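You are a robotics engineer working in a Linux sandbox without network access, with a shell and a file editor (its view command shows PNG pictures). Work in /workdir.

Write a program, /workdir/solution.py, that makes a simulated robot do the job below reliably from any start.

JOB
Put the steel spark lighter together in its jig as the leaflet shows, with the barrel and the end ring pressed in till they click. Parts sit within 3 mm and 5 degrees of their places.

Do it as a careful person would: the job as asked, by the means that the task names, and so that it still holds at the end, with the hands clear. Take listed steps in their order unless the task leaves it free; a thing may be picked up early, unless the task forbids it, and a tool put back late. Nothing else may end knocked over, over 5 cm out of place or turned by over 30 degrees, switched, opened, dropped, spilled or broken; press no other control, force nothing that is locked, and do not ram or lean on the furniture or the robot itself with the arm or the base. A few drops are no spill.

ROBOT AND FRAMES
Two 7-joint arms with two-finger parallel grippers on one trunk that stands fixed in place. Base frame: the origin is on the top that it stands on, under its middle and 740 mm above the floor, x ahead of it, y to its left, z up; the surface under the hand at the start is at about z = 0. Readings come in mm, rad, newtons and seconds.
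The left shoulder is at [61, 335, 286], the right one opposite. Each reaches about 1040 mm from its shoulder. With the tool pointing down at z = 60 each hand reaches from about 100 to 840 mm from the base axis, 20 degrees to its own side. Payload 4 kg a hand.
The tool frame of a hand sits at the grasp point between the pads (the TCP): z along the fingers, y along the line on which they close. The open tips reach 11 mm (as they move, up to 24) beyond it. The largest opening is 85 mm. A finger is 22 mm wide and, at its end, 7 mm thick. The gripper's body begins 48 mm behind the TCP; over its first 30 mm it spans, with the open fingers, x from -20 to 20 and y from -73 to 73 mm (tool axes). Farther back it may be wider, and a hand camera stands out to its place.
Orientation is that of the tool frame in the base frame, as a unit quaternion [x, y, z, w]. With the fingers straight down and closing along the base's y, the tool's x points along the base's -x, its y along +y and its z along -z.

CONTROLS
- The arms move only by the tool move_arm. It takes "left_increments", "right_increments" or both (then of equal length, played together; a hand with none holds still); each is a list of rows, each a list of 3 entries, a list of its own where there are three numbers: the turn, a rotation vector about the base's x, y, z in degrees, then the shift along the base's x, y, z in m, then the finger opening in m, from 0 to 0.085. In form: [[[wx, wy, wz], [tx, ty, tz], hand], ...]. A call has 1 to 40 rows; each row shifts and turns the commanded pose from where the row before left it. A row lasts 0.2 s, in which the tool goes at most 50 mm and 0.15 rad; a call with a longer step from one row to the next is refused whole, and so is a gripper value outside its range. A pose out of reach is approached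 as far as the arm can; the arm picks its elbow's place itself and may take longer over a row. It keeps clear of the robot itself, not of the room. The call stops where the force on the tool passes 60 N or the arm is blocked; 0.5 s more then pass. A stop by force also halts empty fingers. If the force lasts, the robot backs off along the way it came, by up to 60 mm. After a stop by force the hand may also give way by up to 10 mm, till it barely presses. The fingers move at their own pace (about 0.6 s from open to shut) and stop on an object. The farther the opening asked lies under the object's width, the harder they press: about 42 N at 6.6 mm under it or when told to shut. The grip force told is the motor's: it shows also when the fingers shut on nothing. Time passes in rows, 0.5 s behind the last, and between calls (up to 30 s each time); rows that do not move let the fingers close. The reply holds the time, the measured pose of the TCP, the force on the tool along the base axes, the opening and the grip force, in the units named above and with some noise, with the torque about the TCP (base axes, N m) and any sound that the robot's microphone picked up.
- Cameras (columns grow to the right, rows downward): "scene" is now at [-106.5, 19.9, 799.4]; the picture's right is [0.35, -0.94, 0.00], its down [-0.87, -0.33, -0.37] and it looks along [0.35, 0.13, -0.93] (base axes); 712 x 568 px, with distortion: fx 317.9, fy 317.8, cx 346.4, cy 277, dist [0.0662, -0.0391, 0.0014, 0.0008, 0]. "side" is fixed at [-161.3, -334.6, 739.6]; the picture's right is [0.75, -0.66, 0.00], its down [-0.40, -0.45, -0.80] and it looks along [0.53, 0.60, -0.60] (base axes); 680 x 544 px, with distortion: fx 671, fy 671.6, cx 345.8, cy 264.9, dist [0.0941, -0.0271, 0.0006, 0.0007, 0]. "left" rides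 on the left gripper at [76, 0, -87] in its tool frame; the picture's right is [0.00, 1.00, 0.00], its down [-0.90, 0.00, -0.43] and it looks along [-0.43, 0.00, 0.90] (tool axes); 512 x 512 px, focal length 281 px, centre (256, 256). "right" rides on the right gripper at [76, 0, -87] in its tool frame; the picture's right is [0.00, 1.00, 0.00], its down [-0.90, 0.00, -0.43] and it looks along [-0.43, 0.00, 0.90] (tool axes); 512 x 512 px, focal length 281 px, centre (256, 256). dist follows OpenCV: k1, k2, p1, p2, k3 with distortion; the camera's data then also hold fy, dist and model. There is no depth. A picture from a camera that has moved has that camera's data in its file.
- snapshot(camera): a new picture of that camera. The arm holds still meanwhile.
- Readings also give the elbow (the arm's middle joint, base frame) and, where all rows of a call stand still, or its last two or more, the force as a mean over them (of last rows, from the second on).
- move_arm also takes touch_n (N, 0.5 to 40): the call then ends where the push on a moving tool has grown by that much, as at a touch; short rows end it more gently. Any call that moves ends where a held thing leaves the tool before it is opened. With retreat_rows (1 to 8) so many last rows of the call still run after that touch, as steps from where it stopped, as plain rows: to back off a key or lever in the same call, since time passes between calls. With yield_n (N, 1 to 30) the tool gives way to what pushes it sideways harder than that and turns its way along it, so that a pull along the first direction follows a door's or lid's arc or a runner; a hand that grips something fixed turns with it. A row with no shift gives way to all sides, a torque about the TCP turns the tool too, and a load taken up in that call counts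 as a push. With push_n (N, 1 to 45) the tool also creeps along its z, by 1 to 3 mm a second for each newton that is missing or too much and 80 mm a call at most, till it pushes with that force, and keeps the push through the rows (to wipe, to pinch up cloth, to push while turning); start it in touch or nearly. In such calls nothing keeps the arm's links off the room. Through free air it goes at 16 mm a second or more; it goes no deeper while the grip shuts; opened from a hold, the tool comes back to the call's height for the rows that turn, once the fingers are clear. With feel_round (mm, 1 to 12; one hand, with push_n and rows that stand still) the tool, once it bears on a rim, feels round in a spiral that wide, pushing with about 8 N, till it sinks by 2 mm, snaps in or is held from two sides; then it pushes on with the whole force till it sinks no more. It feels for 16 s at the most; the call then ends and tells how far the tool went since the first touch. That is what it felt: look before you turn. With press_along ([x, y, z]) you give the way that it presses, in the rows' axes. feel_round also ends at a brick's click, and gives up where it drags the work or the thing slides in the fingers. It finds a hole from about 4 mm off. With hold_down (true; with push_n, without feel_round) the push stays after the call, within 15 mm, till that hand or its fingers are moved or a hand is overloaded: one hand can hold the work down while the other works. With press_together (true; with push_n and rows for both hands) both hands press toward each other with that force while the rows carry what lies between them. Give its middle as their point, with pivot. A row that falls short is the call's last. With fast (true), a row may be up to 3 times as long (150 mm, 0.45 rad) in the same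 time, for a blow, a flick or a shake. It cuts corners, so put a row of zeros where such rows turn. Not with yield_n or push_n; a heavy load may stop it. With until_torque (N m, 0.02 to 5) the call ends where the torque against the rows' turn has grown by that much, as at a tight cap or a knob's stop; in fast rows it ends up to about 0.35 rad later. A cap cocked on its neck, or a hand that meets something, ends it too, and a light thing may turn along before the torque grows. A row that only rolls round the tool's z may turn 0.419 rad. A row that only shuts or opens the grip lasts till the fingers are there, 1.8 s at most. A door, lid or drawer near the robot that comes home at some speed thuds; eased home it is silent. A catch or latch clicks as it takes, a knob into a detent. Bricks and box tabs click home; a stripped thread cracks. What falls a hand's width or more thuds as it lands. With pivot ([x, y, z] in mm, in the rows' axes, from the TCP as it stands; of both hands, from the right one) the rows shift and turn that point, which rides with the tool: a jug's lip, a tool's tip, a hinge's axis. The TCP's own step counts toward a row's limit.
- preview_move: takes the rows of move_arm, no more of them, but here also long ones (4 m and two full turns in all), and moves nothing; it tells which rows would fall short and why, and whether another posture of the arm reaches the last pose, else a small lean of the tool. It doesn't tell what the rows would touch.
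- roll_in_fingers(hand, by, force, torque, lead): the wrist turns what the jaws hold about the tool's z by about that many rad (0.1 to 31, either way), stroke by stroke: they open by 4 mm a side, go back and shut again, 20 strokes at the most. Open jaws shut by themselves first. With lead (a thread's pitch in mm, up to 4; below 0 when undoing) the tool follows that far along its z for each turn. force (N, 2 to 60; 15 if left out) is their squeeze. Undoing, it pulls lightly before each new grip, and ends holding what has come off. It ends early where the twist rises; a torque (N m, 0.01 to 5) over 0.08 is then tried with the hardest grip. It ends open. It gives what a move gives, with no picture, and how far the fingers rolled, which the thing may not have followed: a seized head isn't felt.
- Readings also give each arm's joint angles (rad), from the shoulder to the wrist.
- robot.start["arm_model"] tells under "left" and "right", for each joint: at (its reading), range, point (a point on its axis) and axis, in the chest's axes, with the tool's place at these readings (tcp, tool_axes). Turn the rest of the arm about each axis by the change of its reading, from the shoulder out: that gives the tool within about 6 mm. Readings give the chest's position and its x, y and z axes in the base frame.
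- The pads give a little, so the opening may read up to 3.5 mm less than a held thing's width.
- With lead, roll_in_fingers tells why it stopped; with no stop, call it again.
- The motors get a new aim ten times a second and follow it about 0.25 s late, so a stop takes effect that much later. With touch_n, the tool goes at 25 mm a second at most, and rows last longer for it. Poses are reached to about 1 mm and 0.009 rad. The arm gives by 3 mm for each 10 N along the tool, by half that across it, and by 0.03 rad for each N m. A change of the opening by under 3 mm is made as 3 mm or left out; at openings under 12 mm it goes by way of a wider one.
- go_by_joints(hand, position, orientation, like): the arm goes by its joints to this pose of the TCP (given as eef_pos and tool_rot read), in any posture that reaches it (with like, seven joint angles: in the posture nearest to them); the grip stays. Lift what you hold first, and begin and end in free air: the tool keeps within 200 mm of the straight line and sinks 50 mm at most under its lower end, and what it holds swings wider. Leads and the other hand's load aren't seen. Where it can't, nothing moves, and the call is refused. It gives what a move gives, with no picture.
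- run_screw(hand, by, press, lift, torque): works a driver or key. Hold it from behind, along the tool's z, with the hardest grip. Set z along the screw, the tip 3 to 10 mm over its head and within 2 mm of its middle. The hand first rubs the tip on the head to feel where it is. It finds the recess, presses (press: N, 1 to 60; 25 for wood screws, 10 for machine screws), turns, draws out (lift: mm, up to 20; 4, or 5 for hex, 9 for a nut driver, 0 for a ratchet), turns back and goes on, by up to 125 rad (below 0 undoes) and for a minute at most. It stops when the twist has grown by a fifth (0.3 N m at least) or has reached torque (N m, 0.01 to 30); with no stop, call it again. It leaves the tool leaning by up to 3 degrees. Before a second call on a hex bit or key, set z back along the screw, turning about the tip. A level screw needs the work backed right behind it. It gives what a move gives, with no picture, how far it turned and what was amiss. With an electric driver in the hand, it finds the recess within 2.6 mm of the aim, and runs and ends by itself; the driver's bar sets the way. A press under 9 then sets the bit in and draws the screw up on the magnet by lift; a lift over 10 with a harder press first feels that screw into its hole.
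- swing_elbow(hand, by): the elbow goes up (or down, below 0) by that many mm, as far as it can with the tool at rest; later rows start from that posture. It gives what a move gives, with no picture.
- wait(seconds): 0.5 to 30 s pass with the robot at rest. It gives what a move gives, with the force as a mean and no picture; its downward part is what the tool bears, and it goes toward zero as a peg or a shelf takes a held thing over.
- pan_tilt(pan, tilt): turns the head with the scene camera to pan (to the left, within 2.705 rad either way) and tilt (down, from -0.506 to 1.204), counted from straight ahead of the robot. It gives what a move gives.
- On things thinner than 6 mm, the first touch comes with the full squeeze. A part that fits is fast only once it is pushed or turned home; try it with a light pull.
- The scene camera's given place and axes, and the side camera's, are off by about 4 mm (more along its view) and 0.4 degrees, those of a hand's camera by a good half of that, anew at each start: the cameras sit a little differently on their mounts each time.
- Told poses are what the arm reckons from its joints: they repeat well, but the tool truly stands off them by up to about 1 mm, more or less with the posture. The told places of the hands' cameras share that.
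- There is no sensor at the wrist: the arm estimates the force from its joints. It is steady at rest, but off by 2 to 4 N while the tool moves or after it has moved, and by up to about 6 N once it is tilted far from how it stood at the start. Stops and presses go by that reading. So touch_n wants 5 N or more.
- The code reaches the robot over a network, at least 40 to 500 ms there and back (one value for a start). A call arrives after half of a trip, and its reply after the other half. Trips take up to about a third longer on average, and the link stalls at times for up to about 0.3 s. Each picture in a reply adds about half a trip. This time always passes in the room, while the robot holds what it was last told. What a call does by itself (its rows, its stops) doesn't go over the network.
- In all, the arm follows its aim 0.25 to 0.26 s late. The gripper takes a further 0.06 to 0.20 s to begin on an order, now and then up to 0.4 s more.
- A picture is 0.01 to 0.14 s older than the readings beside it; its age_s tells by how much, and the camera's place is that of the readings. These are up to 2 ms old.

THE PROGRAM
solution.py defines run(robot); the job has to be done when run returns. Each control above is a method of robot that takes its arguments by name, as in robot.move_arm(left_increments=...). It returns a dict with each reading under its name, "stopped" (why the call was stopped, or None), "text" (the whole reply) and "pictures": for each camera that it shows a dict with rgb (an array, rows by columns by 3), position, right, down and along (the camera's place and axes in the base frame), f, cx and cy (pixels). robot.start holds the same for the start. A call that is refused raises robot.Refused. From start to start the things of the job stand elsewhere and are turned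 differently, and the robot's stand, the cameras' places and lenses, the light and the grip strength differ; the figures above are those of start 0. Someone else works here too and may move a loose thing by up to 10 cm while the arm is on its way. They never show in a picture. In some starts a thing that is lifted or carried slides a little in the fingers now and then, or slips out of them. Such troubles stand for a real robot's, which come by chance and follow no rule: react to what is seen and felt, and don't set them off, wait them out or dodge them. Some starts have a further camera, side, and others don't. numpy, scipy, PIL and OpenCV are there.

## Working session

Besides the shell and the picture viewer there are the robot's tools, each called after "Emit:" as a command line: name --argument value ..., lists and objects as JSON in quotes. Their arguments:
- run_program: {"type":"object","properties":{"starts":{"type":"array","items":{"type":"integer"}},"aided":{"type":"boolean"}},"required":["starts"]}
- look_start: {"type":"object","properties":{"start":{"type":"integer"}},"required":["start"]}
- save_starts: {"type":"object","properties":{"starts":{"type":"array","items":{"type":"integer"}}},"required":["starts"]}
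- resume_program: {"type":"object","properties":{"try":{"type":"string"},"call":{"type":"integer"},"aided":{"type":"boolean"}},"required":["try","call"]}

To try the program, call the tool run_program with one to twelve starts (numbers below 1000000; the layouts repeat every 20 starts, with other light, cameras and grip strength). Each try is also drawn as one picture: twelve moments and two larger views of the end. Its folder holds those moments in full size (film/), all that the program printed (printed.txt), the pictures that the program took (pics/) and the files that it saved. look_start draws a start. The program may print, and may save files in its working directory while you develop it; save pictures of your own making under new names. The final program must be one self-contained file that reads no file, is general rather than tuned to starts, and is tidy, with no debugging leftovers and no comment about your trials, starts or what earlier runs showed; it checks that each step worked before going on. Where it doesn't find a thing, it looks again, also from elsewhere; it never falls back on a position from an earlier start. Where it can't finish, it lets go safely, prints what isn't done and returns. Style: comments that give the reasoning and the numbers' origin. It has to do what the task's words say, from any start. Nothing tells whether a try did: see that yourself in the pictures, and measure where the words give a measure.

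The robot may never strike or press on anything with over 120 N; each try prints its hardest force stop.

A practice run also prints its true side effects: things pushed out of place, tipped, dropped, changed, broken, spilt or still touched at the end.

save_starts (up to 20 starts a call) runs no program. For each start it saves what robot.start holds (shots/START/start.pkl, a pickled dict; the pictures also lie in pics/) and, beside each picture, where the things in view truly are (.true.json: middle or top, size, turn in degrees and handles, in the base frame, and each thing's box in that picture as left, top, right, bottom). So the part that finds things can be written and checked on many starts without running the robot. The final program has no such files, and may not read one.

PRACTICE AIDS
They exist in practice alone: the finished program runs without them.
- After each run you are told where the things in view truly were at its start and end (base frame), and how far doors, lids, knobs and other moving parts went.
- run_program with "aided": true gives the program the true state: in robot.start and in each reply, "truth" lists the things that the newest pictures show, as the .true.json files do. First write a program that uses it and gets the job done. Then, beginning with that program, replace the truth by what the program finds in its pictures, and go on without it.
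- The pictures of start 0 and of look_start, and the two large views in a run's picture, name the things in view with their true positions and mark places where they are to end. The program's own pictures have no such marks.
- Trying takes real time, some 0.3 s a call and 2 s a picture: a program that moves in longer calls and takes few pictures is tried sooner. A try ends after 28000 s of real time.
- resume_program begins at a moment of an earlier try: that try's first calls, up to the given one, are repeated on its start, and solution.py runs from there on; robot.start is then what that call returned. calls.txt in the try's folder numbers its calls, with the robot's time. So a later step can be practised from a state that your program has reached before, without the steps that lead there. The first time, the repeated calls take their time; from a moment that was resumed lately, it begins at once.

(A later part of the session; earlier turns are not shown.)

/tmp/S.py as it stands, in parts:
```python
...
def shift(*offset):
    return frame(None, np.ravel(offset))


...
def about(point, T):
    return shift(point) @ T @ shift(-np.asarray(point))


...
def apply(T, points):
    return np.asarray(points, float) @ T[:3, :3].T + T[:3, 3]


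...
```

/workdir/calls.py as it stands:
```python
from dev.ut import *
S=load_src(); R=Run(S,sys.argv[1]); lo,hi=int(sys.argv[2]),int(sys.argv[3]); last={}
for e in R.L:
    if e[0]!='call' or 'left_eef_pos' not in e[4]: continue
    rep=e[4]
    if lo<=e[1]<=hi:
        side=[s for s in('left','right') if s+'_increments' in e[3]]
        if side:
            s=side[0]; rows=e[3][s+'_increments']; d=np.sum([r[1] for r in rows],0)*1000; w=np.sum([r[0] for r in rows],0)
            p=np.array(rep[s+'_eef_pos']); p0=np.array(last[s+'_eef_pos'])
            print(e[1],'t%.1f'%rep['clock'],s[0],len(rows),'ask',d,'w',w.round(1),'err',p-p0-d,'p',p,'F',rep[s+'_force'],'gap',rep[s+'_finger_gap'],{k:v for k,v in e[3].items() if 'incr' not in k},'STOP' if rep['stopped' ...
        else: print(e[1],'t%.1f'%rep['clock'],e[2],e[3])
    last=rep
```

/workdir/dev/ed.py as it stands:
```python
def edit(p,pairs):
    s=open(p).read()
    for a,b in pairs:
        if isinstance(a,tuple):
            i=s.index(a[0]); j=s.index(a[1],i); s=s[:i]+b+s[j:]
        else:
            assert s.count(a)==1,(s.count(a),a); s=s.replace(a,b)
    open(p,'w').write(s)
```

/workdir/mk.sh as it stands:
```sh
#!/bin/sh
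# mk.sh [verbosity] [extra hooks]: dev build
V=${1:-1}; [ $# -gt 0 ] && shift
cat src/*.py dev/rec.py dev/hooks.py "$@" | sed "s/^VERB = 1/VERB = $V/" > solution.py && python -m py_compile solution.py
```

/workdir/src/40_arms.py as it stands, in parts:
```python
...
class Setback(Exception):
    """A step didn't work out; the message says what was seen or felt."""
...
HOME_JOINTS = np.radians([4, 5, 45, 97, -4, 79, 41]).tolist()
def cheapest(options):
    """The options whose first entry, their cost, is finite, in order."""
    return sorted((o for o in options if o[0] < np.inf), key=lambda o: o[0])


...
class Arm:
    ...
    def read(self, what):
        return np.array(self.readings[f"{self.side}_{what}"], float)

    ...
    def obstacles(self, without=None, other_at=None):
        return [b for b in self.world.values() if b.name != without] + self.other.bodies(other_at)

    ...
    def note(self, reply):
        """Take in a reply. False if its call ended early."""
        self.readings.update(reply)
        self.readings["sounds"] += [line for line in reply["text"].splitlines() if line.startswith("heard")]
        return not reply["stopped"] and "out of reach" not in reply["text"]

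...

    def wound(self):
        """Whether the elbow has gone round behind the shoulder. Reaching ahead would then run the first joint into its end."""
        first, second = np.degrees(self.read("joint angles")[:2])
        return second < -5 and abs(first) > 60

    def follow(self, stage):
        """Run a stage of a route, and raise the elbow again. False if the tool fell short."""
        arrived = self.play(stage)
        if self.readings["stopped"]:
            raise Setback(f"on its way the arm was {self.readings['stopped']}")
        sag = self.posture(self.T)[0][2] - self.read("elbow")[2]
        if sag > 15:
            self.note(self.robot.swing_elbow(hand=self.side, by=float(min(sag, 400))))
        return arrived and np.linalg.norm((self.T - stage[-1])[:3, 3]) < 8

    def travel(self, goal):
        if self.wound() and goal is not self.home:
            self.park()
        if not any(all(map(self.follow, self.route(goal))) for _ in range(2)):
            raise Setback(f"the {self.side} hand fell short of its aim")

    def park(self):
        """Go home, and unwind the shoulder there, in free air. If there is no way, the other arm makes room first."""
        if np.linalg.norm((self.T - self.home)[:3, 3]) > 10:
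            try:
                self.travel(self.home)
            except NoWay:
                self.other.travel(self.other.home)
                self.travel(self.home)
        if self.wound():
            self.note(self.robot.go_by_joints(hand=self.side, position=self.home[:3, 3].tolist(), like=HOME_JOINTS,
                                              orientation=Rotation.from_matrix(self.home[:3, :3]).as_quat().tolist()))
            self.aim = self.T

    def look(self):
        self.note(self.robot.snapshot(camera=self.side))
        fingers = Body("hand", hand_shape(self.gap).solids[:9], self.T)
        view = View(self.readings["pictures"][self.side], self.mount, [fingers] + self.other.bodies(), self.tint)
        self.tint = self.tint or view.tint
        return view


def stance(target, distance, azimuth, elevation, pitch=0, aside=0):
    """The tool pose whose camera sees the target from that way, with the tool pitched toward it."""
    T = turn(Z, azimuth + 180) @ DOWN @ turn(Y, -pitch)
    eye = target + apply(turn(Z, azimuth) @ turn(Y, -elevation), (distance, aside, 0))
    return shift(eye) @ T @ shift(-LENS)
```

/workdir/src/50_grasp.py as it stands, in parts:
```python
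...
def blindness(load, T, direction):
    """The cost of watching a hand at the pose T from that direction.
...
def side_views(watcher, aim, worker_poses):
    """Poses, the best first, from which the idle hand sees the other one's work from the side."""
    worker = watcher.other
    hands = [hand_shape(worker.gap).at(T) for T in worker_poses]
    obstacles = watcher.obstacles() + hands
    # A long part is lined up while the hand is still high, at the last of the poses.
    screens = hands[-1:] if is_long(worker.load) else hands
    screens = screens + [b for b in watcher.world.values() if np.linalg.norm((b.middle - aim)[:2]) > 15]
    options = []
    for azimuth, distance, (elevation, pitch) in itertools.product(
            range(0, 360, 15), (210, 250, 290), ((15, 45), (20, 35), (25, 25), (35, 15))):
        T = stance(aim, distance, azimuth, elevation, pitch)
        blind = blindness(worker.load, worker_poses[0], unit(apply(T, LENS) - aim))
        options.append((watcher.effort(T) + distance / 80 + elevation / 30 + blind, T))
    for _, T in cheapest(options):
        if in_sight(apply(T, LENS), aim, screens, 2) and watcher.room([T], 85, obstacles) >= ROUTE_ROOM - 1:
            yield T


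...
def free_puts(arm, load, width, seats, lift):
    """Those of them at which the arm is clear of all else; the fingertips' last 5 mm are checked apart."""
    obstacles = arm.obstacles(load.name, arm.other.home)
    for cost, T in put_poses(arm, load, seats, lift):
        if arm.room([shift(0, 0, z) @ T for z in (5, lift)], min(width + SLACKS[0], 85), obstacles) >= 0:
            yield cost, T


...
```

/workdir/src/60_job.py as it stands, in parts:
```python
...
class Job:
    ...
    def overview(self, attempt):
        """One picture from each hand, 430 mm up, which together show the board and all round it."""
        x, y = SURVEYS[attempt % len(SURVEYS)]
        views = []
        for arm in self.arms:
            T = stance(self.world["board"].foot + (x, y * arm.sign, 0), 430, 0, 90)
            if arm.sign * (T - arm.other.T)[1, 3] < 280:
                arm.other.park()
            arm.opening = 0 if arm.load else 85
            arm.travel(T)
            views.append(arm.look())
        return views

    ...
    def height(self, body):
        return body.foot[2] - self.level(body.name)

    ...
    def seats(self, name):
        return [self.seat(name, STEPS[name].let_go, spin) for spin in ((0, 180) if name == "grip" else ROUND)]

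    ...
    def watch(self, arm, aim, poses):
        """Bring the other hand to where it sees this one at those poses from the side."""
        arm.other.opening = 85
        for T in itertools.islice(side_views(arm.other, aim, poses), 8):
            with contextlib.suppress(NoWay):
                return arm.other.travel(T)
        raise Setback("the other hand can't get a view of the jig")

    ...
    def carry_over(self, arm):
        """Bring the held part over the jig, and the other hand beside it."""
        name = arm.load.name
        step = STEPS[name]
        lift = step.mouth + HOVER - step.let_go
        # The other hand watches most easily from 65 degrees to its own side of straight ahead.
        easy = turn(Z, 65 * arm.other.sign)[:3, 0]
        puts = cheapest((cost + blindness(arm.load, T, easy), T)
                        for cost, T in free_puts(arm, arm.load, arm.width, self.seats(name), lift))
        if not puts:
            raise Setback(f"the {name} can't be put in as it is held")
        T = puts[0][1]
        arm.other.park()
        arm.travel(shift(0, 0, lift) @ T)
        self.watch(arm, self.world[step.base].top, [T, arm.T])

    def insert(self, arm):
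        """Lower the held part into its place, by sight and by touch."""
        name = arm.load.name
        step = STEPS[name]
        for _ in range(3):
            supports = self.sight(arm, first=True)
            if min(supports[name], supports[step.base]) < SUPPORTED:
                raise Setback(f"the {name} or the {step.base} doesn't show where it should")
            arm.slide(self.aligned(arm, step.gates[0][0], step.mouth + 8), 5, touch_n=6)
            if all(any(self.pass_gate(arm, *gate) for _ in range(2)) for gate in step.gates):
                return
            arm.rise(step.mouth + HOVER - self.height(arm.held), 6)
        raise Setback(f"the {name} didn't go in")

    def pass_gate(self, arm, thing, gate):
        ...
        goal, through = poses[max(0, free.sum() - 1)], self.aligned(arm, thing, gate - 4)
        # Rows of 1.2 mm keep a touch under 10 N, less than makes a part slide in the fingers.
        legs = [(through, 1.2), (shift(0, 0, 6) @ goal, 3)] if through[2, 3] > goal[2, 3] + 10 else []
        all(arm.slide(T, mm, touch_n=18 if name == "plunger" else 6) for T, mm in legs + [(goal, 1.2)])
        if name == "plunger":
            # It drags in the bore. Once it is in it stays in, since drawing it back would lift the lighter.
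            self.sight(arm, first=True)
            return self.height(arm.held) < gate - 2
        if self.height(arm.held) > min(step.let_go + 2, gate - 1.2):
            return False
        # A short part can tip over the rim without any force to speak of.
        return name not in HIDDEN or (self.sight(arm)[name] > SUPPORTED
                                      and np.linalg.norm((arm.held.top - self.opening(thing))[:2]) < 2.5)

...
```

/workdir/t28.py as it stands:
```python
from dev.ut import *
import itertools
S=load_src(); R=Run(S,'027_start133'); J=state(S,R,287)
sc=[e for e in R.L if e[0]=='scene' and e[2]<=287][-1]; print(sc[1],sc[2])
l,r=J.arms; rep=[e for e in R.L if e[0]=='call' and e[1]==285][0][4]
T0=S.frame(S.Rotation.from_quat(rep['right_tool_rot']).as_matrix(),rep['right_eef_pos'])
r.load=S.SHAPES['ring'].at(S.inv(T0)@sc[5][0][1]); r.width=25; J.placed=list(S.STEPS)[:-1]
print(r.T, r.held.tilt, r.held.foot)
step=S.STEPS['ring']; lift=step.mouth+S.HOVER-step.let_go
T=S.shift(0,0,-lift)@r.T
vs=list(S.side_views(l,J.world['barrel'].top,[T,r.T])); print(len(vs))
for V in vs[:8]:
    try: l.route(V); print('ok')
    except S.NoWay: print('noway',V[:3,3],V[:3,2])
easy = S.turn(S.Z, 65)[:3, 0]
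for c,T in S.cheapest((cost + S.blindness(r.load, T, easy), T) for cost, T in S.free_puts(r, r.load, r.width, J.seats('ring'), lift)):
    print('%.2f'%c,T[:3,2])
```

```bash
cd /workdir; export OMP_NUM_THREADS=1; python - <<'E'
import sys; sys.path.insert(0,'dev')
from ed import edit
edit('src/50_grasp.py', [
("    obstacles = watcher.obstacles() + hands\n","    obstacles = watcher.obstacles(other_at=worker_poses[-1]) + hands\n")])
edit('src/60_job.py', [
(("        if not puts:\n            raise Setback(f\"the {name} can't be put in as it is held\")","    def insert"),
'''        aim, ways = self.world[step.base].top, [[T, shift(0, 0, lift) @ T] for _, T in puts]
        poses = next((poses for poses in ways if next(side_views(arm.other, aim, poses), None) is not None), None)
        if not poses:
            raise Setback(f"the {name} can't be put in as it is held")
        arm.other.park()
        arm.travel(poses[-1])
        self.watch(arm, aim, poses)

'''),
('''        views = []
        for arm in self.arms:
            T = stance(self.world["board"]''','''        views = []
        # A hand that holds a part goes first, so that it needn't make way and carry the part off the board.
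        for arm in sorted(self.arms, key=lambda arm: arm.load is None):
            T = stance(self.world["board"]'''),
])
edit('src/40_arms.py', [
(('    def wound(self):','    def follow'),'''    def wound(self):
        """Whether the elbow has gone round behind the shoulder, so that reaching ahead may run the first joint into its end.

        That is put right only with an empty hand, since it swings a held part about.
        """
        first, second = np.degrees(self.read("joint angles")[:2])
        return second < -5 and abs(first) > 60 and not self.load

'''),
('''    def travel(self, goal):
''','''    def travel(self, goal):
        """Go to the pose by a free route; if the tool falls short, plan once more from there."""
'''),
(('''        if self.wound():
            self.note(self.robot.go_by''','    def look'),'''        if self.wound():
            # If that is refused, nothing has moved, and most places are still in reach.
            with contextlib.suppress(self.robot.Refused):
                self.note(self.robot.go_by_joints(hand=self.side, position=self.home[:3, 3].tolist(), like=HOME_JOINTS,
                                                  orientation=Rotation.from_matrix(self.home[:3, :3]).as_quat().tolist()))
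            self.aim = self.T

''')])
E
cat >> t28.py <<'E'
import time
for c,T in S.cheapest((cost + S.blindness(r.load, T, easy), T) for cost, T in S.free_puts(r, r.load, r.width, J.seats('ring'), lift))[:8]:
    t=time.time(); V=next(S.side_views(l,J.world['barrel'].top,[T,S.shift(0,0,lift)@T]),None)
    print('%.2f'%c,T[:3,2],None if V is None else S.apply(V,S.LENS),'%.1f s'%(time.time()-t))
E
python t28.py | tail -8; cat t18.py; cat runs/027_start126/printed.txt | head -50
```

```text
1.58 [ 0.29 -0.5  -0.82] None 0.2 s
1.66 [-0.29  0.5  -0.82] [315.06 241.67 288.24] 0.1 s
1.75 [-0.15  0.55 -0.82] [367.56 265.58 222.14] 0.1 s
1.79 [-0.57  0.   -0.82] [166.08 -16.36 288.24] 0.1 s
1.82 [ 0.41 -0.41 -0.82] None 0.2 s
1.85 [-0.41  0.41 -0.82] [270.54 235.81 288.24] 0.2 s
1.90 [-0.55  0.15 -0.82] [148.9   25.13 288.24] 0.1 s
1.94 [-0.5   0.29 -0.82] [143.04  69.65 288.24] 0.2 s
from t9 import *
import itertools
def job(i):
    J=setup(i); w=J.world; out=f'{i}:'
    for n,st in S.STEPS.items():
        t=time.time(); b=w[n]; A=J.arms; H=S.HANDLES[n]
        g=J.direct_grasp(A,b)
        if not g:
            sp=S.free_spots(w,n)
            for lying in S.ways_to_rest(n):
                g=S.choose_grasp(A,b,H[-1:] if lying else H,lambda l:S.rests(l,sp,lying),40)
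                if g: break
            if not g: out+=f'\n  {n} NONE'
            else:
                del w[n]; out+=f'\n  {n} reloc lying={lying} {g.arm.side} cost {g.cost:.1f} t {time.time()-t:.0f}:'
                for c,T in itertools.islice(S.free_puts(g.arm,g.load,g.width,S.rests(g.load,sp,lying),40),15):
                    bb=g.load.at(T@g.load.T); d=J.direct_grasp(A,bb)
                    out+=f'\n      {c:.1f} {bb.middle.round(0)} h {S.heading(bb.axis):.0f} '+('-' if not d else f'{d.arm.side} {d.cost:.1f} lean {S.angle(d.T[:3,2],-S.Z):.0f} pitch {S.angle(d.load.axis,-S.Z):.0f}')+f' t {time.time()-t:.0f}'
        elif g.cost>3: out+=f'\n   {n} {g.arm.side} cost {g.cost:.1f} lean {S.angle(g.T[:3,2],-S.Z):.0f} pitch {S.angle(g.load.axis,-S.Z):.0f} t {time.time()-t:.0f}'
        w.pop(n,None)
        if n not in S.HIDDEN: w[n]=S.SHAPES[n].at(J.seat(n,st.seat))
    return out
for o in Pool(2).map(job,list(map(int,sys.argv[1:]))): print(o)
#50 t120 survey 2 missing []
#56 t134 inspect grip right [144. 124.  23.] tilt 0 e[ 0.2 -0.7 -0. ]/0
#62 t146  pick right cost 2.3 lean 10 pitch 10 gap 24.0
   #63 t=148 ['stopped in row 4 (right hand): the held thing left the tool; the commanded pose is now the measured one']
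Setback with the grip: the grip slipped out of the fingers.
#72 t168 survey 2 missing []
#78 t182 inspect grip right [145. 125.  23.] tilt 0 e[ 0.6 -0.9  0.1]/0
#84 t195  pick right cost 2.9 lean 10 pitch 10 gap 64.8
#93 t216  gate ('jig', 92) True h 86.9 F [-0.4 -1.3  3.5] looks 1
#97 t220  sight grip h 86.1 off [0.14 0.12] tilt 0.1 wing -1.2 sup [0.56 0.61] e[ 0.2 -0.8  0. ]/0
#103 t233 inspect barrel left [317.  18.  83.] tilt 0 e[ 0.3 -0.   0.6]/0
#109 t246  pick left cost 0.0 lean 0 pitch 0 gap 18.5
#122 t275  gate ('grip', 5) True h -70.8 F [-0.5  1.2  2.8] looks 1
#126 t279  sight barrel h -70.0 off [-0.31 -0.73] tilt 0.4 wing -0.6 sup [0.56 0.49 0.57] e[ 0.3 -0.2  0.9]/0
#134 t293  sight barrel h -71.3 off [-0.44 -0.5 ] tilt 0.4 wing 0.8 sup [0.56 0.5  0.56] e[ 0.2 -0.2  0.8]/0
#134 t293  press barrel ['heard: snap']
#141 t309 inspect electrode right [318.  77.  54.] tilt 1 e[-0.5 -0.8 -0.4]/1
#147 t322  pick right cost 1.3 lean 1 pitch 0 gap 14.0
#158 t343  gate ('barrel', 142) True h 135.3 F [ 1.3 -0.7  0.2] looks 1
#163 t353  gate ('barrel', 66) False h 65.1 F [ 0.8 -1.3 -0.6] looks 1
#171 t362  gate ('barrel', 66) False h 65.4 F [0.1 0.4 2.2] looks 2
#182 t382  gate ('barrel', 142) True h 135.4 F [ 0.2 -0.4  1.6] looks 1
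#187 t391  gate ('barrel', 66) False h 65.4 F [0.9 0.4 2.7] looks 1
#193 t400  gate ('barrel', 66) False h 65.6 F [ 0.9 -1.2 -0.8] looks 1
#202 t416  gate ('barrel', 142) True h 135.2 F [ 0.2 -1.8 -1. ] looks 1
#207 t425  gate ('barrel', 66) False h 65.1 F [ 1.4 -2.8  1.9] looks 1
#213 t433  gate ('barrel', 66) False h 65.1 F [ 0.9 -1.   3.6] looks 1
Setback with the electrode: the electrode didn't go in.
#222 t456 survey 2 missing []
#234 t482  gate ('barrel', 142) True h 135.0 F [ 0.6 -0.3  0.6] looks 1
#241 t491  gate ('barrel', 66) True h 63.4 F [-0.8 -0.3  0.4] looks 2
#249 t506  bore electrode True 0.098
#254 t518 inspect crystal left [ 144. -203.   20.] tilt 0 e[0.9 0.1 0.4]/0
#260 t531  pick left cost 0.9 lean 0 pitch 0 gap 13.5
#274 t554  gate ('barrel', 142) True h 135.9 F [0.6 1.7 0.3] looks 2
#282 t568  bore crystal True 0.521
#287 t578 inspect slug right [ 323. -356.   18.] tilt 0 e[ 0.6 -1.4 -0.1]/0
#295 t597  pick left cost 2.7 lean 10 pitch 10 gap 13.5
#309 t620  gate ('barrel', 142) True h 138.2 F [-0.8  0.2  1.6] looks 2
#317 t634  bore slug True 0.000
#323 t645 inspect plunger right [ 262. -377.   26.] tilt 0 e[ 0.5 -1.6  0.5]/0
#331 t667  pick left cost 2.5 lean 10 pitch 10 gap 10.8
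#346 t694  gate ('barrel', 142) True h 123.7 F [-0.4  0.8 11.8] looks 2
#350 t702  sight plunger h 123.0 off [-0.35  2.17] tilt 3.5 wing 2.2 sup [0.55 0.51 0.46 0.49] e[-0.9  0.5 -0.7]/0
#357 t715  sight plunger h 123.1 off [-0.39  2.28] tilt 3.6 wing 2.2 sup [0.58 0.52 0.53 0.53] e[-0.8  0.4  0.1]/0
#365 t729  sight plunger h 121.4 off [-0.59  2.58] tilt 4.8 wing 2.3 sup [0.58 0.5  0.55 0.55] e[-0.5  1.3  0.1]/2
#365 t729  press plunger []
#371 t742 inspect ring left [164. -92.  18.] tilt 0 e[ 0.6 -0.2  0.9]/0
#378 t756  pick left cost 1.5 lean 0 pitch 0 gap 24.8
#389 t778  gate ('plunger', 168) True h 160.6 F [-1.   1.5  1.6] looks 1
```

```bash
cd /workdir; export OMP_NUM_THREADS=1; python calls.py runs/027_start126 143 172 2>&1 | cut -c1-200; python calls.py runs/027_start126 226 246 2>&1 | cut -c1-200; cat sc.py; python sc.py 027_start126 sight 150 240
```

```text
144 t315.6 r 6 ask [  0.26   0.35 -16.01] w [0.  0.1 0. ] err [-0.26 -0.15 -0.59] p [319.   76.8 123.8] F [1.5, -0.8, 1.6] gap 30.0 {} 
145 t317.6 r 7 ask [-0.01  0.09 -9.76] w [0.  0.1 0. ] err [-0.39  0.21  0.26] p [318.6  77.1 114.3] F [-0.1, -1.2, -0.6] gap 30.0 {'touch_n': 7} 
146 t319.1 r 3 ask [0. 0. 0.] w [0. 0. 0.] err [-0.1 -0.1  0. ] p [318.5  77.  114.3] F [1.0, -2.0, 0.7] gap 14.0 {} 
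147 t322.3 r 13 ask [ 0.  0. 60.] w [0. 0. 0.] err [ 0.7 -0.1  0. ] p [319.2  76.9 174.3] F [-0.7, 0.0, -1.3] gap 14.0 {} 
148 t325.7 r 13 ask [ -53.82 -157.95  117.2 ] w [ -0.9  -0.9 -45.1] err [ 0.02 -0.65  0.1 ] p [265.4 -81.7 291.6] F [1.0, 0.8, 0.0] gap 14.0 {} 
149 t329.0 l 10 ask [  -5.64 -250.83  -42.59] w [-16.5  16.3  29.2] err [0.44 0.03 0.39] p [334.1 279.5 267.5] F [0.5, 3.2, 0.6] gap 85.2 {} 
150 t331.6 l 10 ask [  -5.62 -250.86  -42.62] w [-11.2  25.6  24.8] err [-0.28  0.66 -0.18] p [328.2  29.3 224.7] F [1.7, 3.0, 1.6] gap 85.2 {} 
151 t333.3 swing_elbow {'hand': 'left', 'by': 25.92423114069686}
154 t337.7 r 6 ask [ -0.1    0.4  -12.25] w [-0.4  0.8  0.4] err [-0.9   0.   -0.45] p [264.5 -81.1 278.9] F [0.3, -0.8, -0.5] gap 14.0 {'touch_n': 6} 
157 t340.4 r 6 ask [ 0.12  0.4  -5.94] w [ 0.1 -0.2 -0. ] err [0.48 0.   0.34] p [265.1 -80.7 273.3] F [0.8, -0.1, -0.5] gap 14.0 {'touch_n': 6} 
158 t343.1 r 11 ask [-0.02  0.08 -8.51] w [ 0. -0. -0.] err [0.12 0.02 0.31] p [265.2 -80.6 265.1] F [1.3, -0.7, 0.2] gap 14.0 {'touch_n': 6} 
159 t347.5 r 19 ask [ -0.04   0.05 -62.08] w [ 0. -0. -0.] err [-0.16  0.05  0.38] p [265.  -80.5 203.4] F [-1.2, -0.4, -1.7] gap 14.0 {'touch_n': 7} 
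162 t350.6 r 7 ask [-0.54 -0.52 -7.38] w [ 0.1 -0.   0. ] err [0.24 0.32 0.28] p [264.7 -80.7 196.3] F [0.4, -2.0, -0.1] gap 14.0 {'touch_n': 6} 
163 t352.6 r 7 ask [-0.05 -0.06 -3.69] w [0. 0. 0.] err [ 0.25 -0.44  0.59] p [264.9 -81.2 193.2] F [0.8, -1.3, -0.6] gap 14.0 {'touch_n': 6} 
164 t354.4 r 6 ask [-0.1   0.06  8.71] w [ 0.  0. -0.] err [ 0.    0.04 -0.81] p [264.8 -81.1 201.1] F [-0.5, -1.8, 1.7] gap 14.0 {'touch_n': 7} 
167 t357.0 r 5 ask [-1.43 -0.28 -1.45] w [0.1 0.1 0. ] err [ 0.43  0.18 -0.05] p [263.8 -81.2 199.6] F [1.9, -3.5, 0.5] gap 13.5 {'touch_n': 7} 
170 t360.0 r 7 ask [-0.65 -0.25 -6.35] w [ 0.1  0.1 -0. ] err [-0.35  0.25  0.85] p [262.8 -81.2 194.1] F [1.4, -2.6, -1.9] gap 13.5 {'touch_n': 6} 
171 t362.0 r 7 ask [-0.04 -0.07 -3.71] w [ 0.  0. -0.] err [ 0.34 -0.13  0.81] p [263.1 -81.4 191.2] F [0.1, 0.4, 2.2] gap 13.5 {'touch_n': 6} 
172 t366.6 r 20 ask [ 0.    0.   96.57] w [-0.  0. -0.] err [-0.3  -0.1  -1.07] p [262.8 -81.5 286.7] F [0.7, -0.9, 0.1] gap 13.5 {} 
226 t469.8 l 10 ask [  -5.75 -251.08  -42.62] w [-11.2  25.5  24.8] err [ 0.45 -0.22  0.82] p [328.6  28.2 225.6] F [1.0, 3.1, 1.3] gap 85.2 {} 
227 t471.7 swing_elbow {'hand': 'left', 'by': 35.46702949676535}
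230 t476.1 r 5 ask [ 1.31  0.24 -9.74] w [-0.1  0.7 -0.1] err [-0.71 -0.74  0.04] p [263.8 -80.6 278. ] F [0.2, -1.1, 0.1] gap 13.5 {'touch_n': 6} 
233 t478.9 r 7 ask [ 0.13 -0.04 -6.43] w [-0.  -0.2 -0. ] err [ 0.17  0.04 -0.37] p [264.1 -80.6 271.2] F [-0.1, -1.5, -0.5] gap 13.5 {'touch_n': 6} 
234 t481.5 r 10 ask [ 0.02  0.02 -8.34] w [0.  0.1 0. ] err [0.28 0.58 0.44] p [264.4 -80.  263.3] F [0.6, -0.3, 0.6] gap 13.5 {'touch_n': 6} 
235 t485.9 r 19 ask [ -0.05  -0.13 -61.99] w [ 0.   0.1 -0. ] err [-0.05  0.23  0.89] p [264.3 -79.9 202.2] F [2.2, -0.3, 0.4] gap 13.5 {'touch_n': 7} 
238 t488.8 r 7 ask [-0.14 -0.27 -6.6 ] w [ 0.1  0.1 -0. ] err [-0.16 -0.73 -0.2 ] p [264.  -80.9 195.4] F [2.4, 0.6, -0.4] gap 13.5 {'touch_n': 6} 
239 t490.9 r 7 ask [ 0.02  0.06 -3.61] w [-0.  -0.1 -0. ] err [ 0.08  0.24 -0.29] p [264.1 -80.6 191.5] F [-0.8, -0.3, 0.4] gap 13.5 {'touch_n': 6} 
242 t493.3 r 3 ask [0. 0. 0.] w [0. 0. 0.] err [0.1 0.1 0.1] p [264.2 -80.5 191.6] F [-0.8, -0.2, 0.6] gap 25.5 {} 
243 t494.1 r 1 ask [-0.82 -0.75  1.56] w [ 0.  -0.1  0. ] err [-0.48  0.05  0.74] p [262.9 -81.2 193.9] F [-0.4, 0.5, -0.4] gap 25.5 {'touch_n': 6} 
244 t495.5 r 3 ask [0. 0. 0.] w [0. 0. 0.] err [ 0.   0.  -0.1] p [262.9 -81.2 193.8] F [-0.3, 0.5, -0.5] gap 9.2 {} 
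245 t497.5 r 7 ask [ 0.  0. 30.] w [0. 0. 0.] err [ 0.7 -0.3 -0.3] p [263.6 -81.5 223.5] F [0.8, -1.9, 0.1] gap 9.2 {} 
246 t500.2 l 10 ask [  5.8  250.89  42.51] w [ 11.2 -25.6 -24.8] err [ 0.1   0.21 -0.01] p [334.4 279.3 267.9] F [0.1, -0.9, -0.1] gap 85.2 {} 
"""sc.py RUN tagfilter [from to] : overlays of logged scenes"""
from dev.ut import *
import os
S=load_src(); R=Run(S,sys.argv[1]); lo,hi=(map(int,sys.argv[3:5]) if len(sys.argv)>3 else (0,9999))
ims=[]; size=int(os.environ.get('SZ',300)); plain=os.environ.get('PLAIN')
for e in R.L:
    if e[0]!='scene' or not e[1].startswith(tuple(sys.argv[2].split(','))) or not lo<=e[2]<=hi: continue
    W={b[0]:R.body(b) for b in e[4]}; held=[R.body(b) for b in e[5]]
    for v in e[3]:
        V=R.view(v)
        if e[1]=='sight' or e[1].startswith('inst'):
            B=[b for n,b in W.items() if n in S.STEPS and np.linalg.norm((b.foot-W['jig'].foot)[:2])<10]
            c=max([b.top for b in B+[W['jig']]],key=lambda p:p[2])
            if held and held[0].name=='barrel' and held[0].foot[2]<80: c=held[0].top-[0,0,20]
            B=B+held+[W['jig']]; half=float(os.environ.get('HALF',38))*V.scale(c); c=V.project(c)
        elif e[1]=='survey': B=[b for n,b in W.items() if n in S.STEPS or n in('jig','board','leaflet')]; c=(256,256); half=256
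        else:
            n=e[1].split()[-1] if e[1]!='pick' else held[0].name
            b=W.get(n) or held[0]; B=[b] if n in W else []; p=b.middle-([0,0,20] if e[1]=='pick' else 0); c=V.project(p); half=45*V.scale(p)
        ims.append(overlay(S,V,B or [W['jig']],'%s #%d'%(e[1],v['n'][0]),size,fixed=[W['board']] if e[1]!='survey' else [],centre=c,half=half,plain=plain,rot=True))
mont(ims,'a.png',int(os.environ.get('COLS',6)))
```

```bash
cd /workdir; export OMP_NUM_THREADS=1; python - <<'E'
import sys; sys.path.insert(0,'dev')
from ed import edit
edit('src/60_job.py', [("        if self.height(arm.held) > min(step.let_go + 2, gate - 1.2):\n","        if self.height(arm.held) > step.let_go + 1.8:\n")])
E
./mk.sh 1
```

```text
(no output)
```

Emit:
run_program --starts '[120,115]' --aided true

```text
start 120: the program ran to its end; ended at 645 s after 334 calls; force stops 0; side effects: none; picture: runs/028_start120/film.png
truly, at the start (base frame, mm): finger grip middle [256.0, 320.0, 23.0], turned 69.0 degrees; long electrode middle [368.0, 278.0, 54.0], turned -90.0 degrees; piezo crystal middle [212.0, 205.0, 20.0], turned -92.0 degrees; striker slug middle [419.0, 83.0, 18.0], turned 100.0 degrees; push plunger middle [439.0, -81.0, 26.0], turned 89.0 degrees; steel barrel middle [367.0, 218.0, 82.0], turned -90.0 degrees; end ring middle [265.0, 197.0, 17.0], turned -124.0 degrees; upright jig middle [315.0, 120.0, 57.0], turned -90.0 degrees; spark lighter leaflet middle [565.0, 120.0, 133.0], turned -90.0 degrees; spark lighter board middle [305.0, 120.0, 28.0], turned -90.0 degrees
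truly, at the end (base frame, mm): finger grip middle [315.0, 121.0, 109.0], turned 90.0 degrees; long electrode middle [315.0, 121.0, 72.0], turned -164.0 degrees; piezo crystal middle [315.0, 121.0, 124.0], turned -65.0 degrees; striker slug middle [315.0, 121.0, 140.0], turned 108.0 degrees; push plunger middle [315.0, 122.0, 173.0], turned 103.0 degrees; steel barrel middle [315.0, 121.0, 96.0], turned -135.0 degrees; end ring middle [315.0, 121.0, 165.0], turned -140.0 degrees
t304  bore electrode True 0.103
#154 t309 inspect crystal right [212. 206.  20.] tilt 0 e[-0.   1.3 -0.5]/0
Setback with the crystal: the crystal is no longer where it was.
#164 t336 survey 2 missing []
#169 t346 inspect crystal right [252. 275.  20.] tilt 0 e[0.3 1.1 0.3]/0
#175 t360  pick right cost 0.2 lean 0 pitch 0 gap 13.6
#190 t384  gate ('barrel', 142) True h 135.5 F [0.4 0.6 0.2] looks 2
#198 t399  bore crystal True 0.588
#204 t409 inspect slug right [419.  84.  18.] tilt 0 e[-0.1  1.3  0.1]/0
#211 t423  pick right cost 0.0 lean 0 pitch 0 gap 13.6
#224 t443  gate ('barrel', 142) True h 137.6 F [1.  0.1 1.6] looks 2
#232 t457  bore slug True 0.000
#239 t472 inspect plunger left [439. -81.  26.] tilt 0 e[ 0.4 -0.3  0.4]/0
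#246 t490  pick left cost 0.4 lean 0 pitch 0 gap 10.8
#261 t517  gate ('barrel', 142) True h 124.1 F [0.6 0.7 8.1] looks 2
#265 t525  sight plunger h 123.6 off [0.48 0.64] tilt 0.6 wing -0.2 sup [0.63 0.58 0.58 0.64] e[-0.7 -0.   0.8]/0
#273 t539  sight plunger h 120.9 off [0.03 0.2 ] tilt 1.2 wing -0.2 sup [0.62 0.59 0.58 0.61] e[-0.5 -0.4  0.1]/1
#273 t539  press plunger []
#280 t555 inspect ring right [265. 198.  17.] tilt 0 e[0.1 1.4 0.2]/0
#286 t567  pick right cost 0.5 lean 0 pitch 0 gap 24.4
#299 t594  gate ('plunger', 168) True h 161.0 F [0.7 1.  1.8] looks 1
#304 t602  gate ('barrel', 142) True h 135.3 F [-0.1 -1.   2.5] looks 1
#308 t606  sight ring h 136.6 off [0.54 0.58] tilt 1.0 wing -1.2 sup [0.6  0.56 0.57 0.64 0.73] e[-0.6  0.3  1.5]/0
   #313 t=619 ['stopped in row 3 (right hand): the held thing left the tool; the commanded pose is now the measured one']
#316 t622  sight ring h 135.2 off [0.34 0.66] tilt 0.8 wing -0.8 sup [0.6  0.55 0.5  0.64 0.65] e[-0.4  0.4  1.2]/0
#316 t622  press ring ['heard: snap']
#318 t622  sight grip h 87.2 off [0.45 1.32] tilt 0.5 wing -0.9 sup [0.6  0.49 0.64 0.65 0.55] e[-0.6  0.5  1.1]/0
#318 t622  straighten looks 1 wing -0.9
#320 t622  sight grip h 87.4 off [0.45 1.35] tilt 0.6 wing -0.9 sup [0.6  0.5  0.64 0.66 0.55] e[-0.6  0.7  1.3]/0
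#322 t622  sight barrel h -72.1 off [-0.4  -0.73] tilt 0.1 wing -0.9 sup [0.61 0.55 0.63 0.65 0.49] e[-0.8 -0.1  1. ]/0
#324 t622  sight plunger h 121.7 off [0.69 2.4 ] tilt 0.8 wing -0.8 sup [0.6  0.55 0.51 0.65 0.63] e[-0.2  0.8  0.2]/1
#326 t622  sight ring h 135.3 off [0.6  0.87] tilt 0.7 wing -0.8 sup [0.61 0.55 0.47 0.63 0.65] e[-0.3  0.8  1.3]/0
The lighter is put together, and the barrel and the ring have clicked.
END t=644 calls=334 cpu=77

start 115: the program ran to its end; ended at 672 s after 344 calls; force stops 0; side effects: none; picture: runs/028_start115/film.png
truly, at the start (base frame, mm): finger grip middle [338.0, 223.0, 23.0], turned -130.0 degrees; long electrode middle [417.0, 278.0, 54.0], turned -90.0 degrees; piezo crystal middle [248.0, 76.0, 20.0], turned -178.0 degrees; striker slug middle [455.0, 19.0, 18.0], turned -136.0 degrees; push plunger middle [327.0, 45.0, 37.0], turned -99.0 degrees; steel barrel middle [417.0, 218.0, 82.0], turned -90.0 degrees; end ring middle [227.0, -89.0, 12.0], turned 23.0 degrees; spark lighter leaflet middle [595.0, 135.0, 133.0], turned -90.0 degrees; upright jig middle [365.0, 120.0, 57.0], turned -90.0 degrees; spark lighter board middle [355.0, 120.0, 28.0], turned -90.0 degrees; small flame ring middle [430.0, -115.0, 760.0], turned -90.0 degrees; small burner top middle [450.0, -35.0, 759.0], turned -90.0 degrees; stove knob middle [450.0, 38.0, 762.0], turned -90.0 degrees; drip dish middle [460.0, -245.0, 758.0], turned -90.0 degrees
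truly, at the end (base frame, mm): finger grip middle [365.0, 120.0, 109.0], turned -90.0 degrees; long electrode middle [365.0, 120.0, 72.0], turned -103.0 degrees; piezo crystal middle [365.0, 120.0, 124.0], turned -171.0 degrees; striker slug middle [365.0, 120.0, 140.0], turned -115.0 degrees; push plunger middle [365.0, 120.0, 173.0], turned -129.0 degrees; steel barrel middle [365.0, 120.0, 96.0], turned -89.0 degrees; end ring middle [365.0, 120.0, 165.0], turned 43.0 degrees
t307  bore electrode True 0.092
#156 t320 inspect crystal right [248.  76.  20.] tilt 0 e[-0.2  0.5 -0.1]/0
#162 t331  pick right cost 0.5 lean 0 pitch 0 gap 13.6
#176 t354  gate ('barrel', 142) True h 138.0 F [ 0.8  0.8 -1.9] looks 2
#184 t369  bore crystal True 0.591
#191 t381 inspect slug right [455.  20.  18.] tilt 0 e[-0.   0.8 -0.3]/0
#199 t400  pick right cost 0.0 lean 0 pitch 0 gap 14.0
#212 t421  gate ('barrel', 142) True h 138.0 F [-0.6  1.9 -1.2] looks 2
#220 t436  bore slug True 0.000
#224 t442 inspect plunger right [327.  45.  37.] tilt 0 e[0.  0.3 0.2]/0
#230 t454  pick right cost 0.2 lean 0 pitch 0 gap 10.8
#247 t484  gate ('barrel', 142) True h 124.4 F [-0.3  0.9  5. ] looks 2
#251 t492  sight plunger h 123.8 off [0.27 0.39] tilt 0.5 wing -1.4 sup [0.57 0.56 0.58 0.58] e[ 0.1  0.5 -0.1]/1
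#259 t507  sight plunger h 120.9 off [0.29 0.13] tilt 0.8 wing -1.5 sup [0.59 0.58 0.57 0.59] e[-0.6 -0.4 -0.4]/1
#259 t507  press plunger []
#266 t524 inspect ring left [228. -90.  13.] tilt 37 e[68.8 72.2  7. ]/0
Setback with the ring: the ring is no longer where it was.
#275 t549 survey 2 missing []
#280 t561 inspect ring left [ 161. -162.    7.] tilt 0 e[ 2.  -0.3  0.6]/0
#287 t575  pick left cost 0.9 lean 0 pitch 0 gap 24.4
#302 t607  gate ('plunger', 168) True h 161.8 F [2.3 0.6 0.9] looks 1
#307 t615  gate ('barrel', 142) True h 135.1 F [2.3 0.3 2.7] looks 1
#311 t619  sight ring h 136.5 off [ 0.38 -0.1 ] tilt 0.3 wing -0.6 sup [0.64 0.54 0.59 0.6  0.68] e[ 0.9 -0.4  1.5]/0
#319 t635  sight ring h 135.0 off [ 0.19 -0.12] tilt 0.9 wing -3.1 sup [0.64 0.54 0.55 0.54 0.7 ] e[0.9 0.1 1. ]/0
#319 t635  press ring ['heard: snap']
#321 t635  sight grip h 86.9 off [-0.22 -0.04] tilt 1.1 wing -3.2 sup [0.64 0.56 0.54 0.69 0.53] e[ 0.9 -0.1  0.8]/0
#329 t651  sight grip h 86.8 off [0.18 0.15] tilt 1.3 wing -0.1 sup [0.64 0.6  0.53 0.71 0.54] e[ 1.2 -0.2  0.7]/0
#329 t651  straighten looks 2 wing -0.1
#331 t651  sight grip h 86.7 off [0.11 0.2 ] tilt 1.4 wing -0.1 sup [0.64 0.59 0.56 0.71 0.53] e[ 1.2 -0.2  0.6]/0
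#333 t651  sight barrel h -71.8 off [-0.14  0.65] tilt 0.1 wing -0.2 sup [0.64 0.53 0.54 0.71 0.6 ] e[1.  0.4 0.7]/0
#335 t651  sight plunger h 122.7 off [ 0.83 -0.84] tilt 0.9 wing -0.1 sup [0.64 0.54 0.57 0.71 0.54] e[ 1.5 -0.9  1.2]/1
#337 t651  sight ring h 135.1 off [ 0.33 -0.42] tilt 0.9 wing -0.1 sup [0.65 0.53 0.57 0.53 0.71] e[ 1.3 -0.2  1.1]/0
The lighter is put together, and the barrel and the ring have clicked.
END t=672 calls=344 cpu=78
```

```bash
cd /workdir; export OMP_NUM_THREADS=1; python calls.py runs/028_start120 305 316 2>&1 | cut -c1-200; head -22 runs/028_start120/printed.txt;  head -22 runs/028_start115/printed.txt
```

```text
305 t603.1 r 3 ask [0. 0. 0.] w [0. 0. 0.] err [-0.3 -0.2 -0.5] p [315.3 121.9 185. ] F [0.6, -0.9, -0.4] gap 37.2 {} 
306 t605.6 r 9 ask [ 0.    0.   40.86] w [ 0. -0.  0.] err [-0.3   0.   -0.06] p [315.  121.9 225.8] F [0.6, -1.5, -0.8] gap 37.2 {} 
309 t608.6 r 7 ask [-0.87 -0.74  6.71] w [-0.9 -0.1 -0. ] err [ 0.07  0.34 -0.01] p [314.2 121.5 232.5] F [0.5, 1.1, -1.4] gap 14.4 {} 
310 t612.0 r 14 ask [  0.03  -0.07 -30.43] w [ 0.  0. -0.] err [-0.23 -0.33 -0.37] p [314.  121.1 201.7] F [1.1, -0.4, 2.0] gap 14.4 {'touch_n': 6} 
311 t614.9 r 12 ask [ 0.08  0.03 -9.94] w [ 0.  0. -0.] err [0.42 0.97 4.74] p [314.5 122.1 196.5] F [0.0, -1.5, 6.6] gap 14.4 {'touch_n': 6} 
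312 t617.9 r 12 ask [0. 0. 0.] w [0. 0. 0.] err [ 1.6  1.5 -1.3] p [316.1 123.6 195.2] F [-4.4, -7.4, 45.7] gap 14.8 {'push_n': 45} 
313 t619.2 r 8 ask [ 0.  0. 30.] w [-0. -0.  0.] err [  0.7  -0.1 -29.4] p [316.8 123.5 195.8] F [-0.5, -1.4, 3.8] gap 12.8 {} STOP
314 t621.9 r 11 ask [-2.49 -2.27 56.51] w [-0.4  0.1 -0. ] err [-0.11 -0.13 -0.51] p [314.2 121.1 251.8] F [1.6, -1.0, -1.9] gap 35.6 {} 
#44 t98 survey 2 missing []
#52 t115 inspect grip right [256. 321.  23.] tilt 0 e[-0.   1.5  0.5]/0
#58 t129  pick right cost 1.2 lean 10 pitch 10 gap 24.0
#69 t152  gate ('jig', 92) True h 86.5 F [0.3 0.3 1.9] looks 1
#73 t156  sight grip h 86.5 off [ 0.12 -0.36] tilt 0.3 wing -0.3 sup [0.63 0.54] e[0.3 0.6 0.5]/0
#80 t171 inspect barrel left [367. 218.  82.] tilt 0 e[ 0.1 -0.5  0.3]/0
#88 t191  pick right cost 0.7 lean 0 pitch 0 gap 18.8
#101 t219  gate ('grip', 5) True h -70.8 F [0.  0.2 3.2] looks 1
#105 t223  sight barrel h -70.1 off [0.47 0.69] tilt 0.2 wing -1.0 sup [0.61 0.62 0.65] e[0.4 1.2 1.1]/0
#113 t238  sight barrel h -71.4 off [0.18 0.03] tilt 0.0 wing -0.9 sup [0.62 0.61 0.63] e[0.2 0.1 0.9]/0
#113 t238  press barrel ['heard: snap']
#119 t250 inspect electrode right [368. 279.  54.] tilt 1 e[-0.2  1.4 -0.3]/1
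#125 t262  pick right cost 2.1 lean 10 pitch 10 gap 14.0
#135 t281  gate ('barrel', 142) True h 135.1 F [ 1.2 -0.3  1.9] looks 1
#142 t290  gate ('barrel', 66) True h 64.4 F [ 0.6 -0.2  1.1] looks 2
#150 t304  bore electrode True 0.103
#154 t309 inspect crystal right [212. 206.  20.] tilt 0 e[-0.   1.3 -0.5]/0
Setback with the crystal: the crystal is no longer where it was.
#164 t336 survey 2 missing []
#169 t346 inspect crystal right [252. 275.  20.] tilt 0 e[0.3 1.1 0.3]/0
#175 t360  pick right cost 0.2 lean 0 pitch 0 gap 13.6
#190 t384  gate ('barrel', 142) True h 135.5 F [0.4 0.6 0.2] looks 2
#44 t98 survey 2 missing []
#49 t112 inspect grip right [338. 224.  24.] tilt 0 e[0.  0.6 0.6]/0
#55 t125  pick right cost 0.2 lean 0 pitch 0 gap 24.0
#65 t146  gate ('jig', 92) True h 86.6 F [ 1.1  0.6 -0.9] looks 1
#69 t150  sight grip h 86.3 off [-0.08 -0.24] tilt 0.1 wing -1.6 sup [0.63 0.5 ] e[0.3 0.8 0.3]/0
#76 t166 inspect barrel left [418. 218.  82.] tilt 0 e[1.2 0.2 0.2]/0
#82 t179  pick left cost 0.1 lean 0 pitch 0 gap 18.4
#98 t214  gate ('grip', 5) True h -70.4 F [ 1.6 -0.4  2. ] looks 1
#102 t218  sight barrel h -70.3 off [-0.03  0.21] tilt 0.0 wing -0.7 sup [0.63 0.6  0.71] e[ 1.3 -0.2  1.3]/0
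#110 t233  sight barrel h -71.6 off [-0.2 -0.3] tilt 0.2 wing -0.5 sup [0.63 0.59 0.71] e[ 1.1 -0.4  1. ]/0
#110 t233  press barrel ['heard: snap']
#116 t245 inspect electrode left [420. 278.  54.] tilt 1 e[ 1.9  0.4 -0.3]/1
#122 t258  pick left cost 1.6 lean 1 pitch 0 gap 14.0
#134 t281  gate ('barrel', 142) True h 135.5 F [1.2 0.5 1. ] looks 1
#142 t292  gate ('barrel', 66) True h 64.0 F [1.7 1.  2.3] looks 2
#150 t307  bore electrode True 0.092
#156 t320 inspect crystal right [248.  76.  20.] tilt 0 e[-0.2  0.5 -0.1]/0
#162 t331  pick right cost 0.5 lean 0 pitch 0 gap 13.6
#176 t354  gate ('barrel', 142) True h 138.0 F [ 0.8  0.8 -1.9] looks 2
#184 t369  bore crystal True 0.591
#191 t381 inspect slug right [455.  20.  18.] tilt 0 e[-0.   0.8 -0.3]/0
#199 t400  pick right cost 0.0 lean 0 pitch 0 gap 14.0
```

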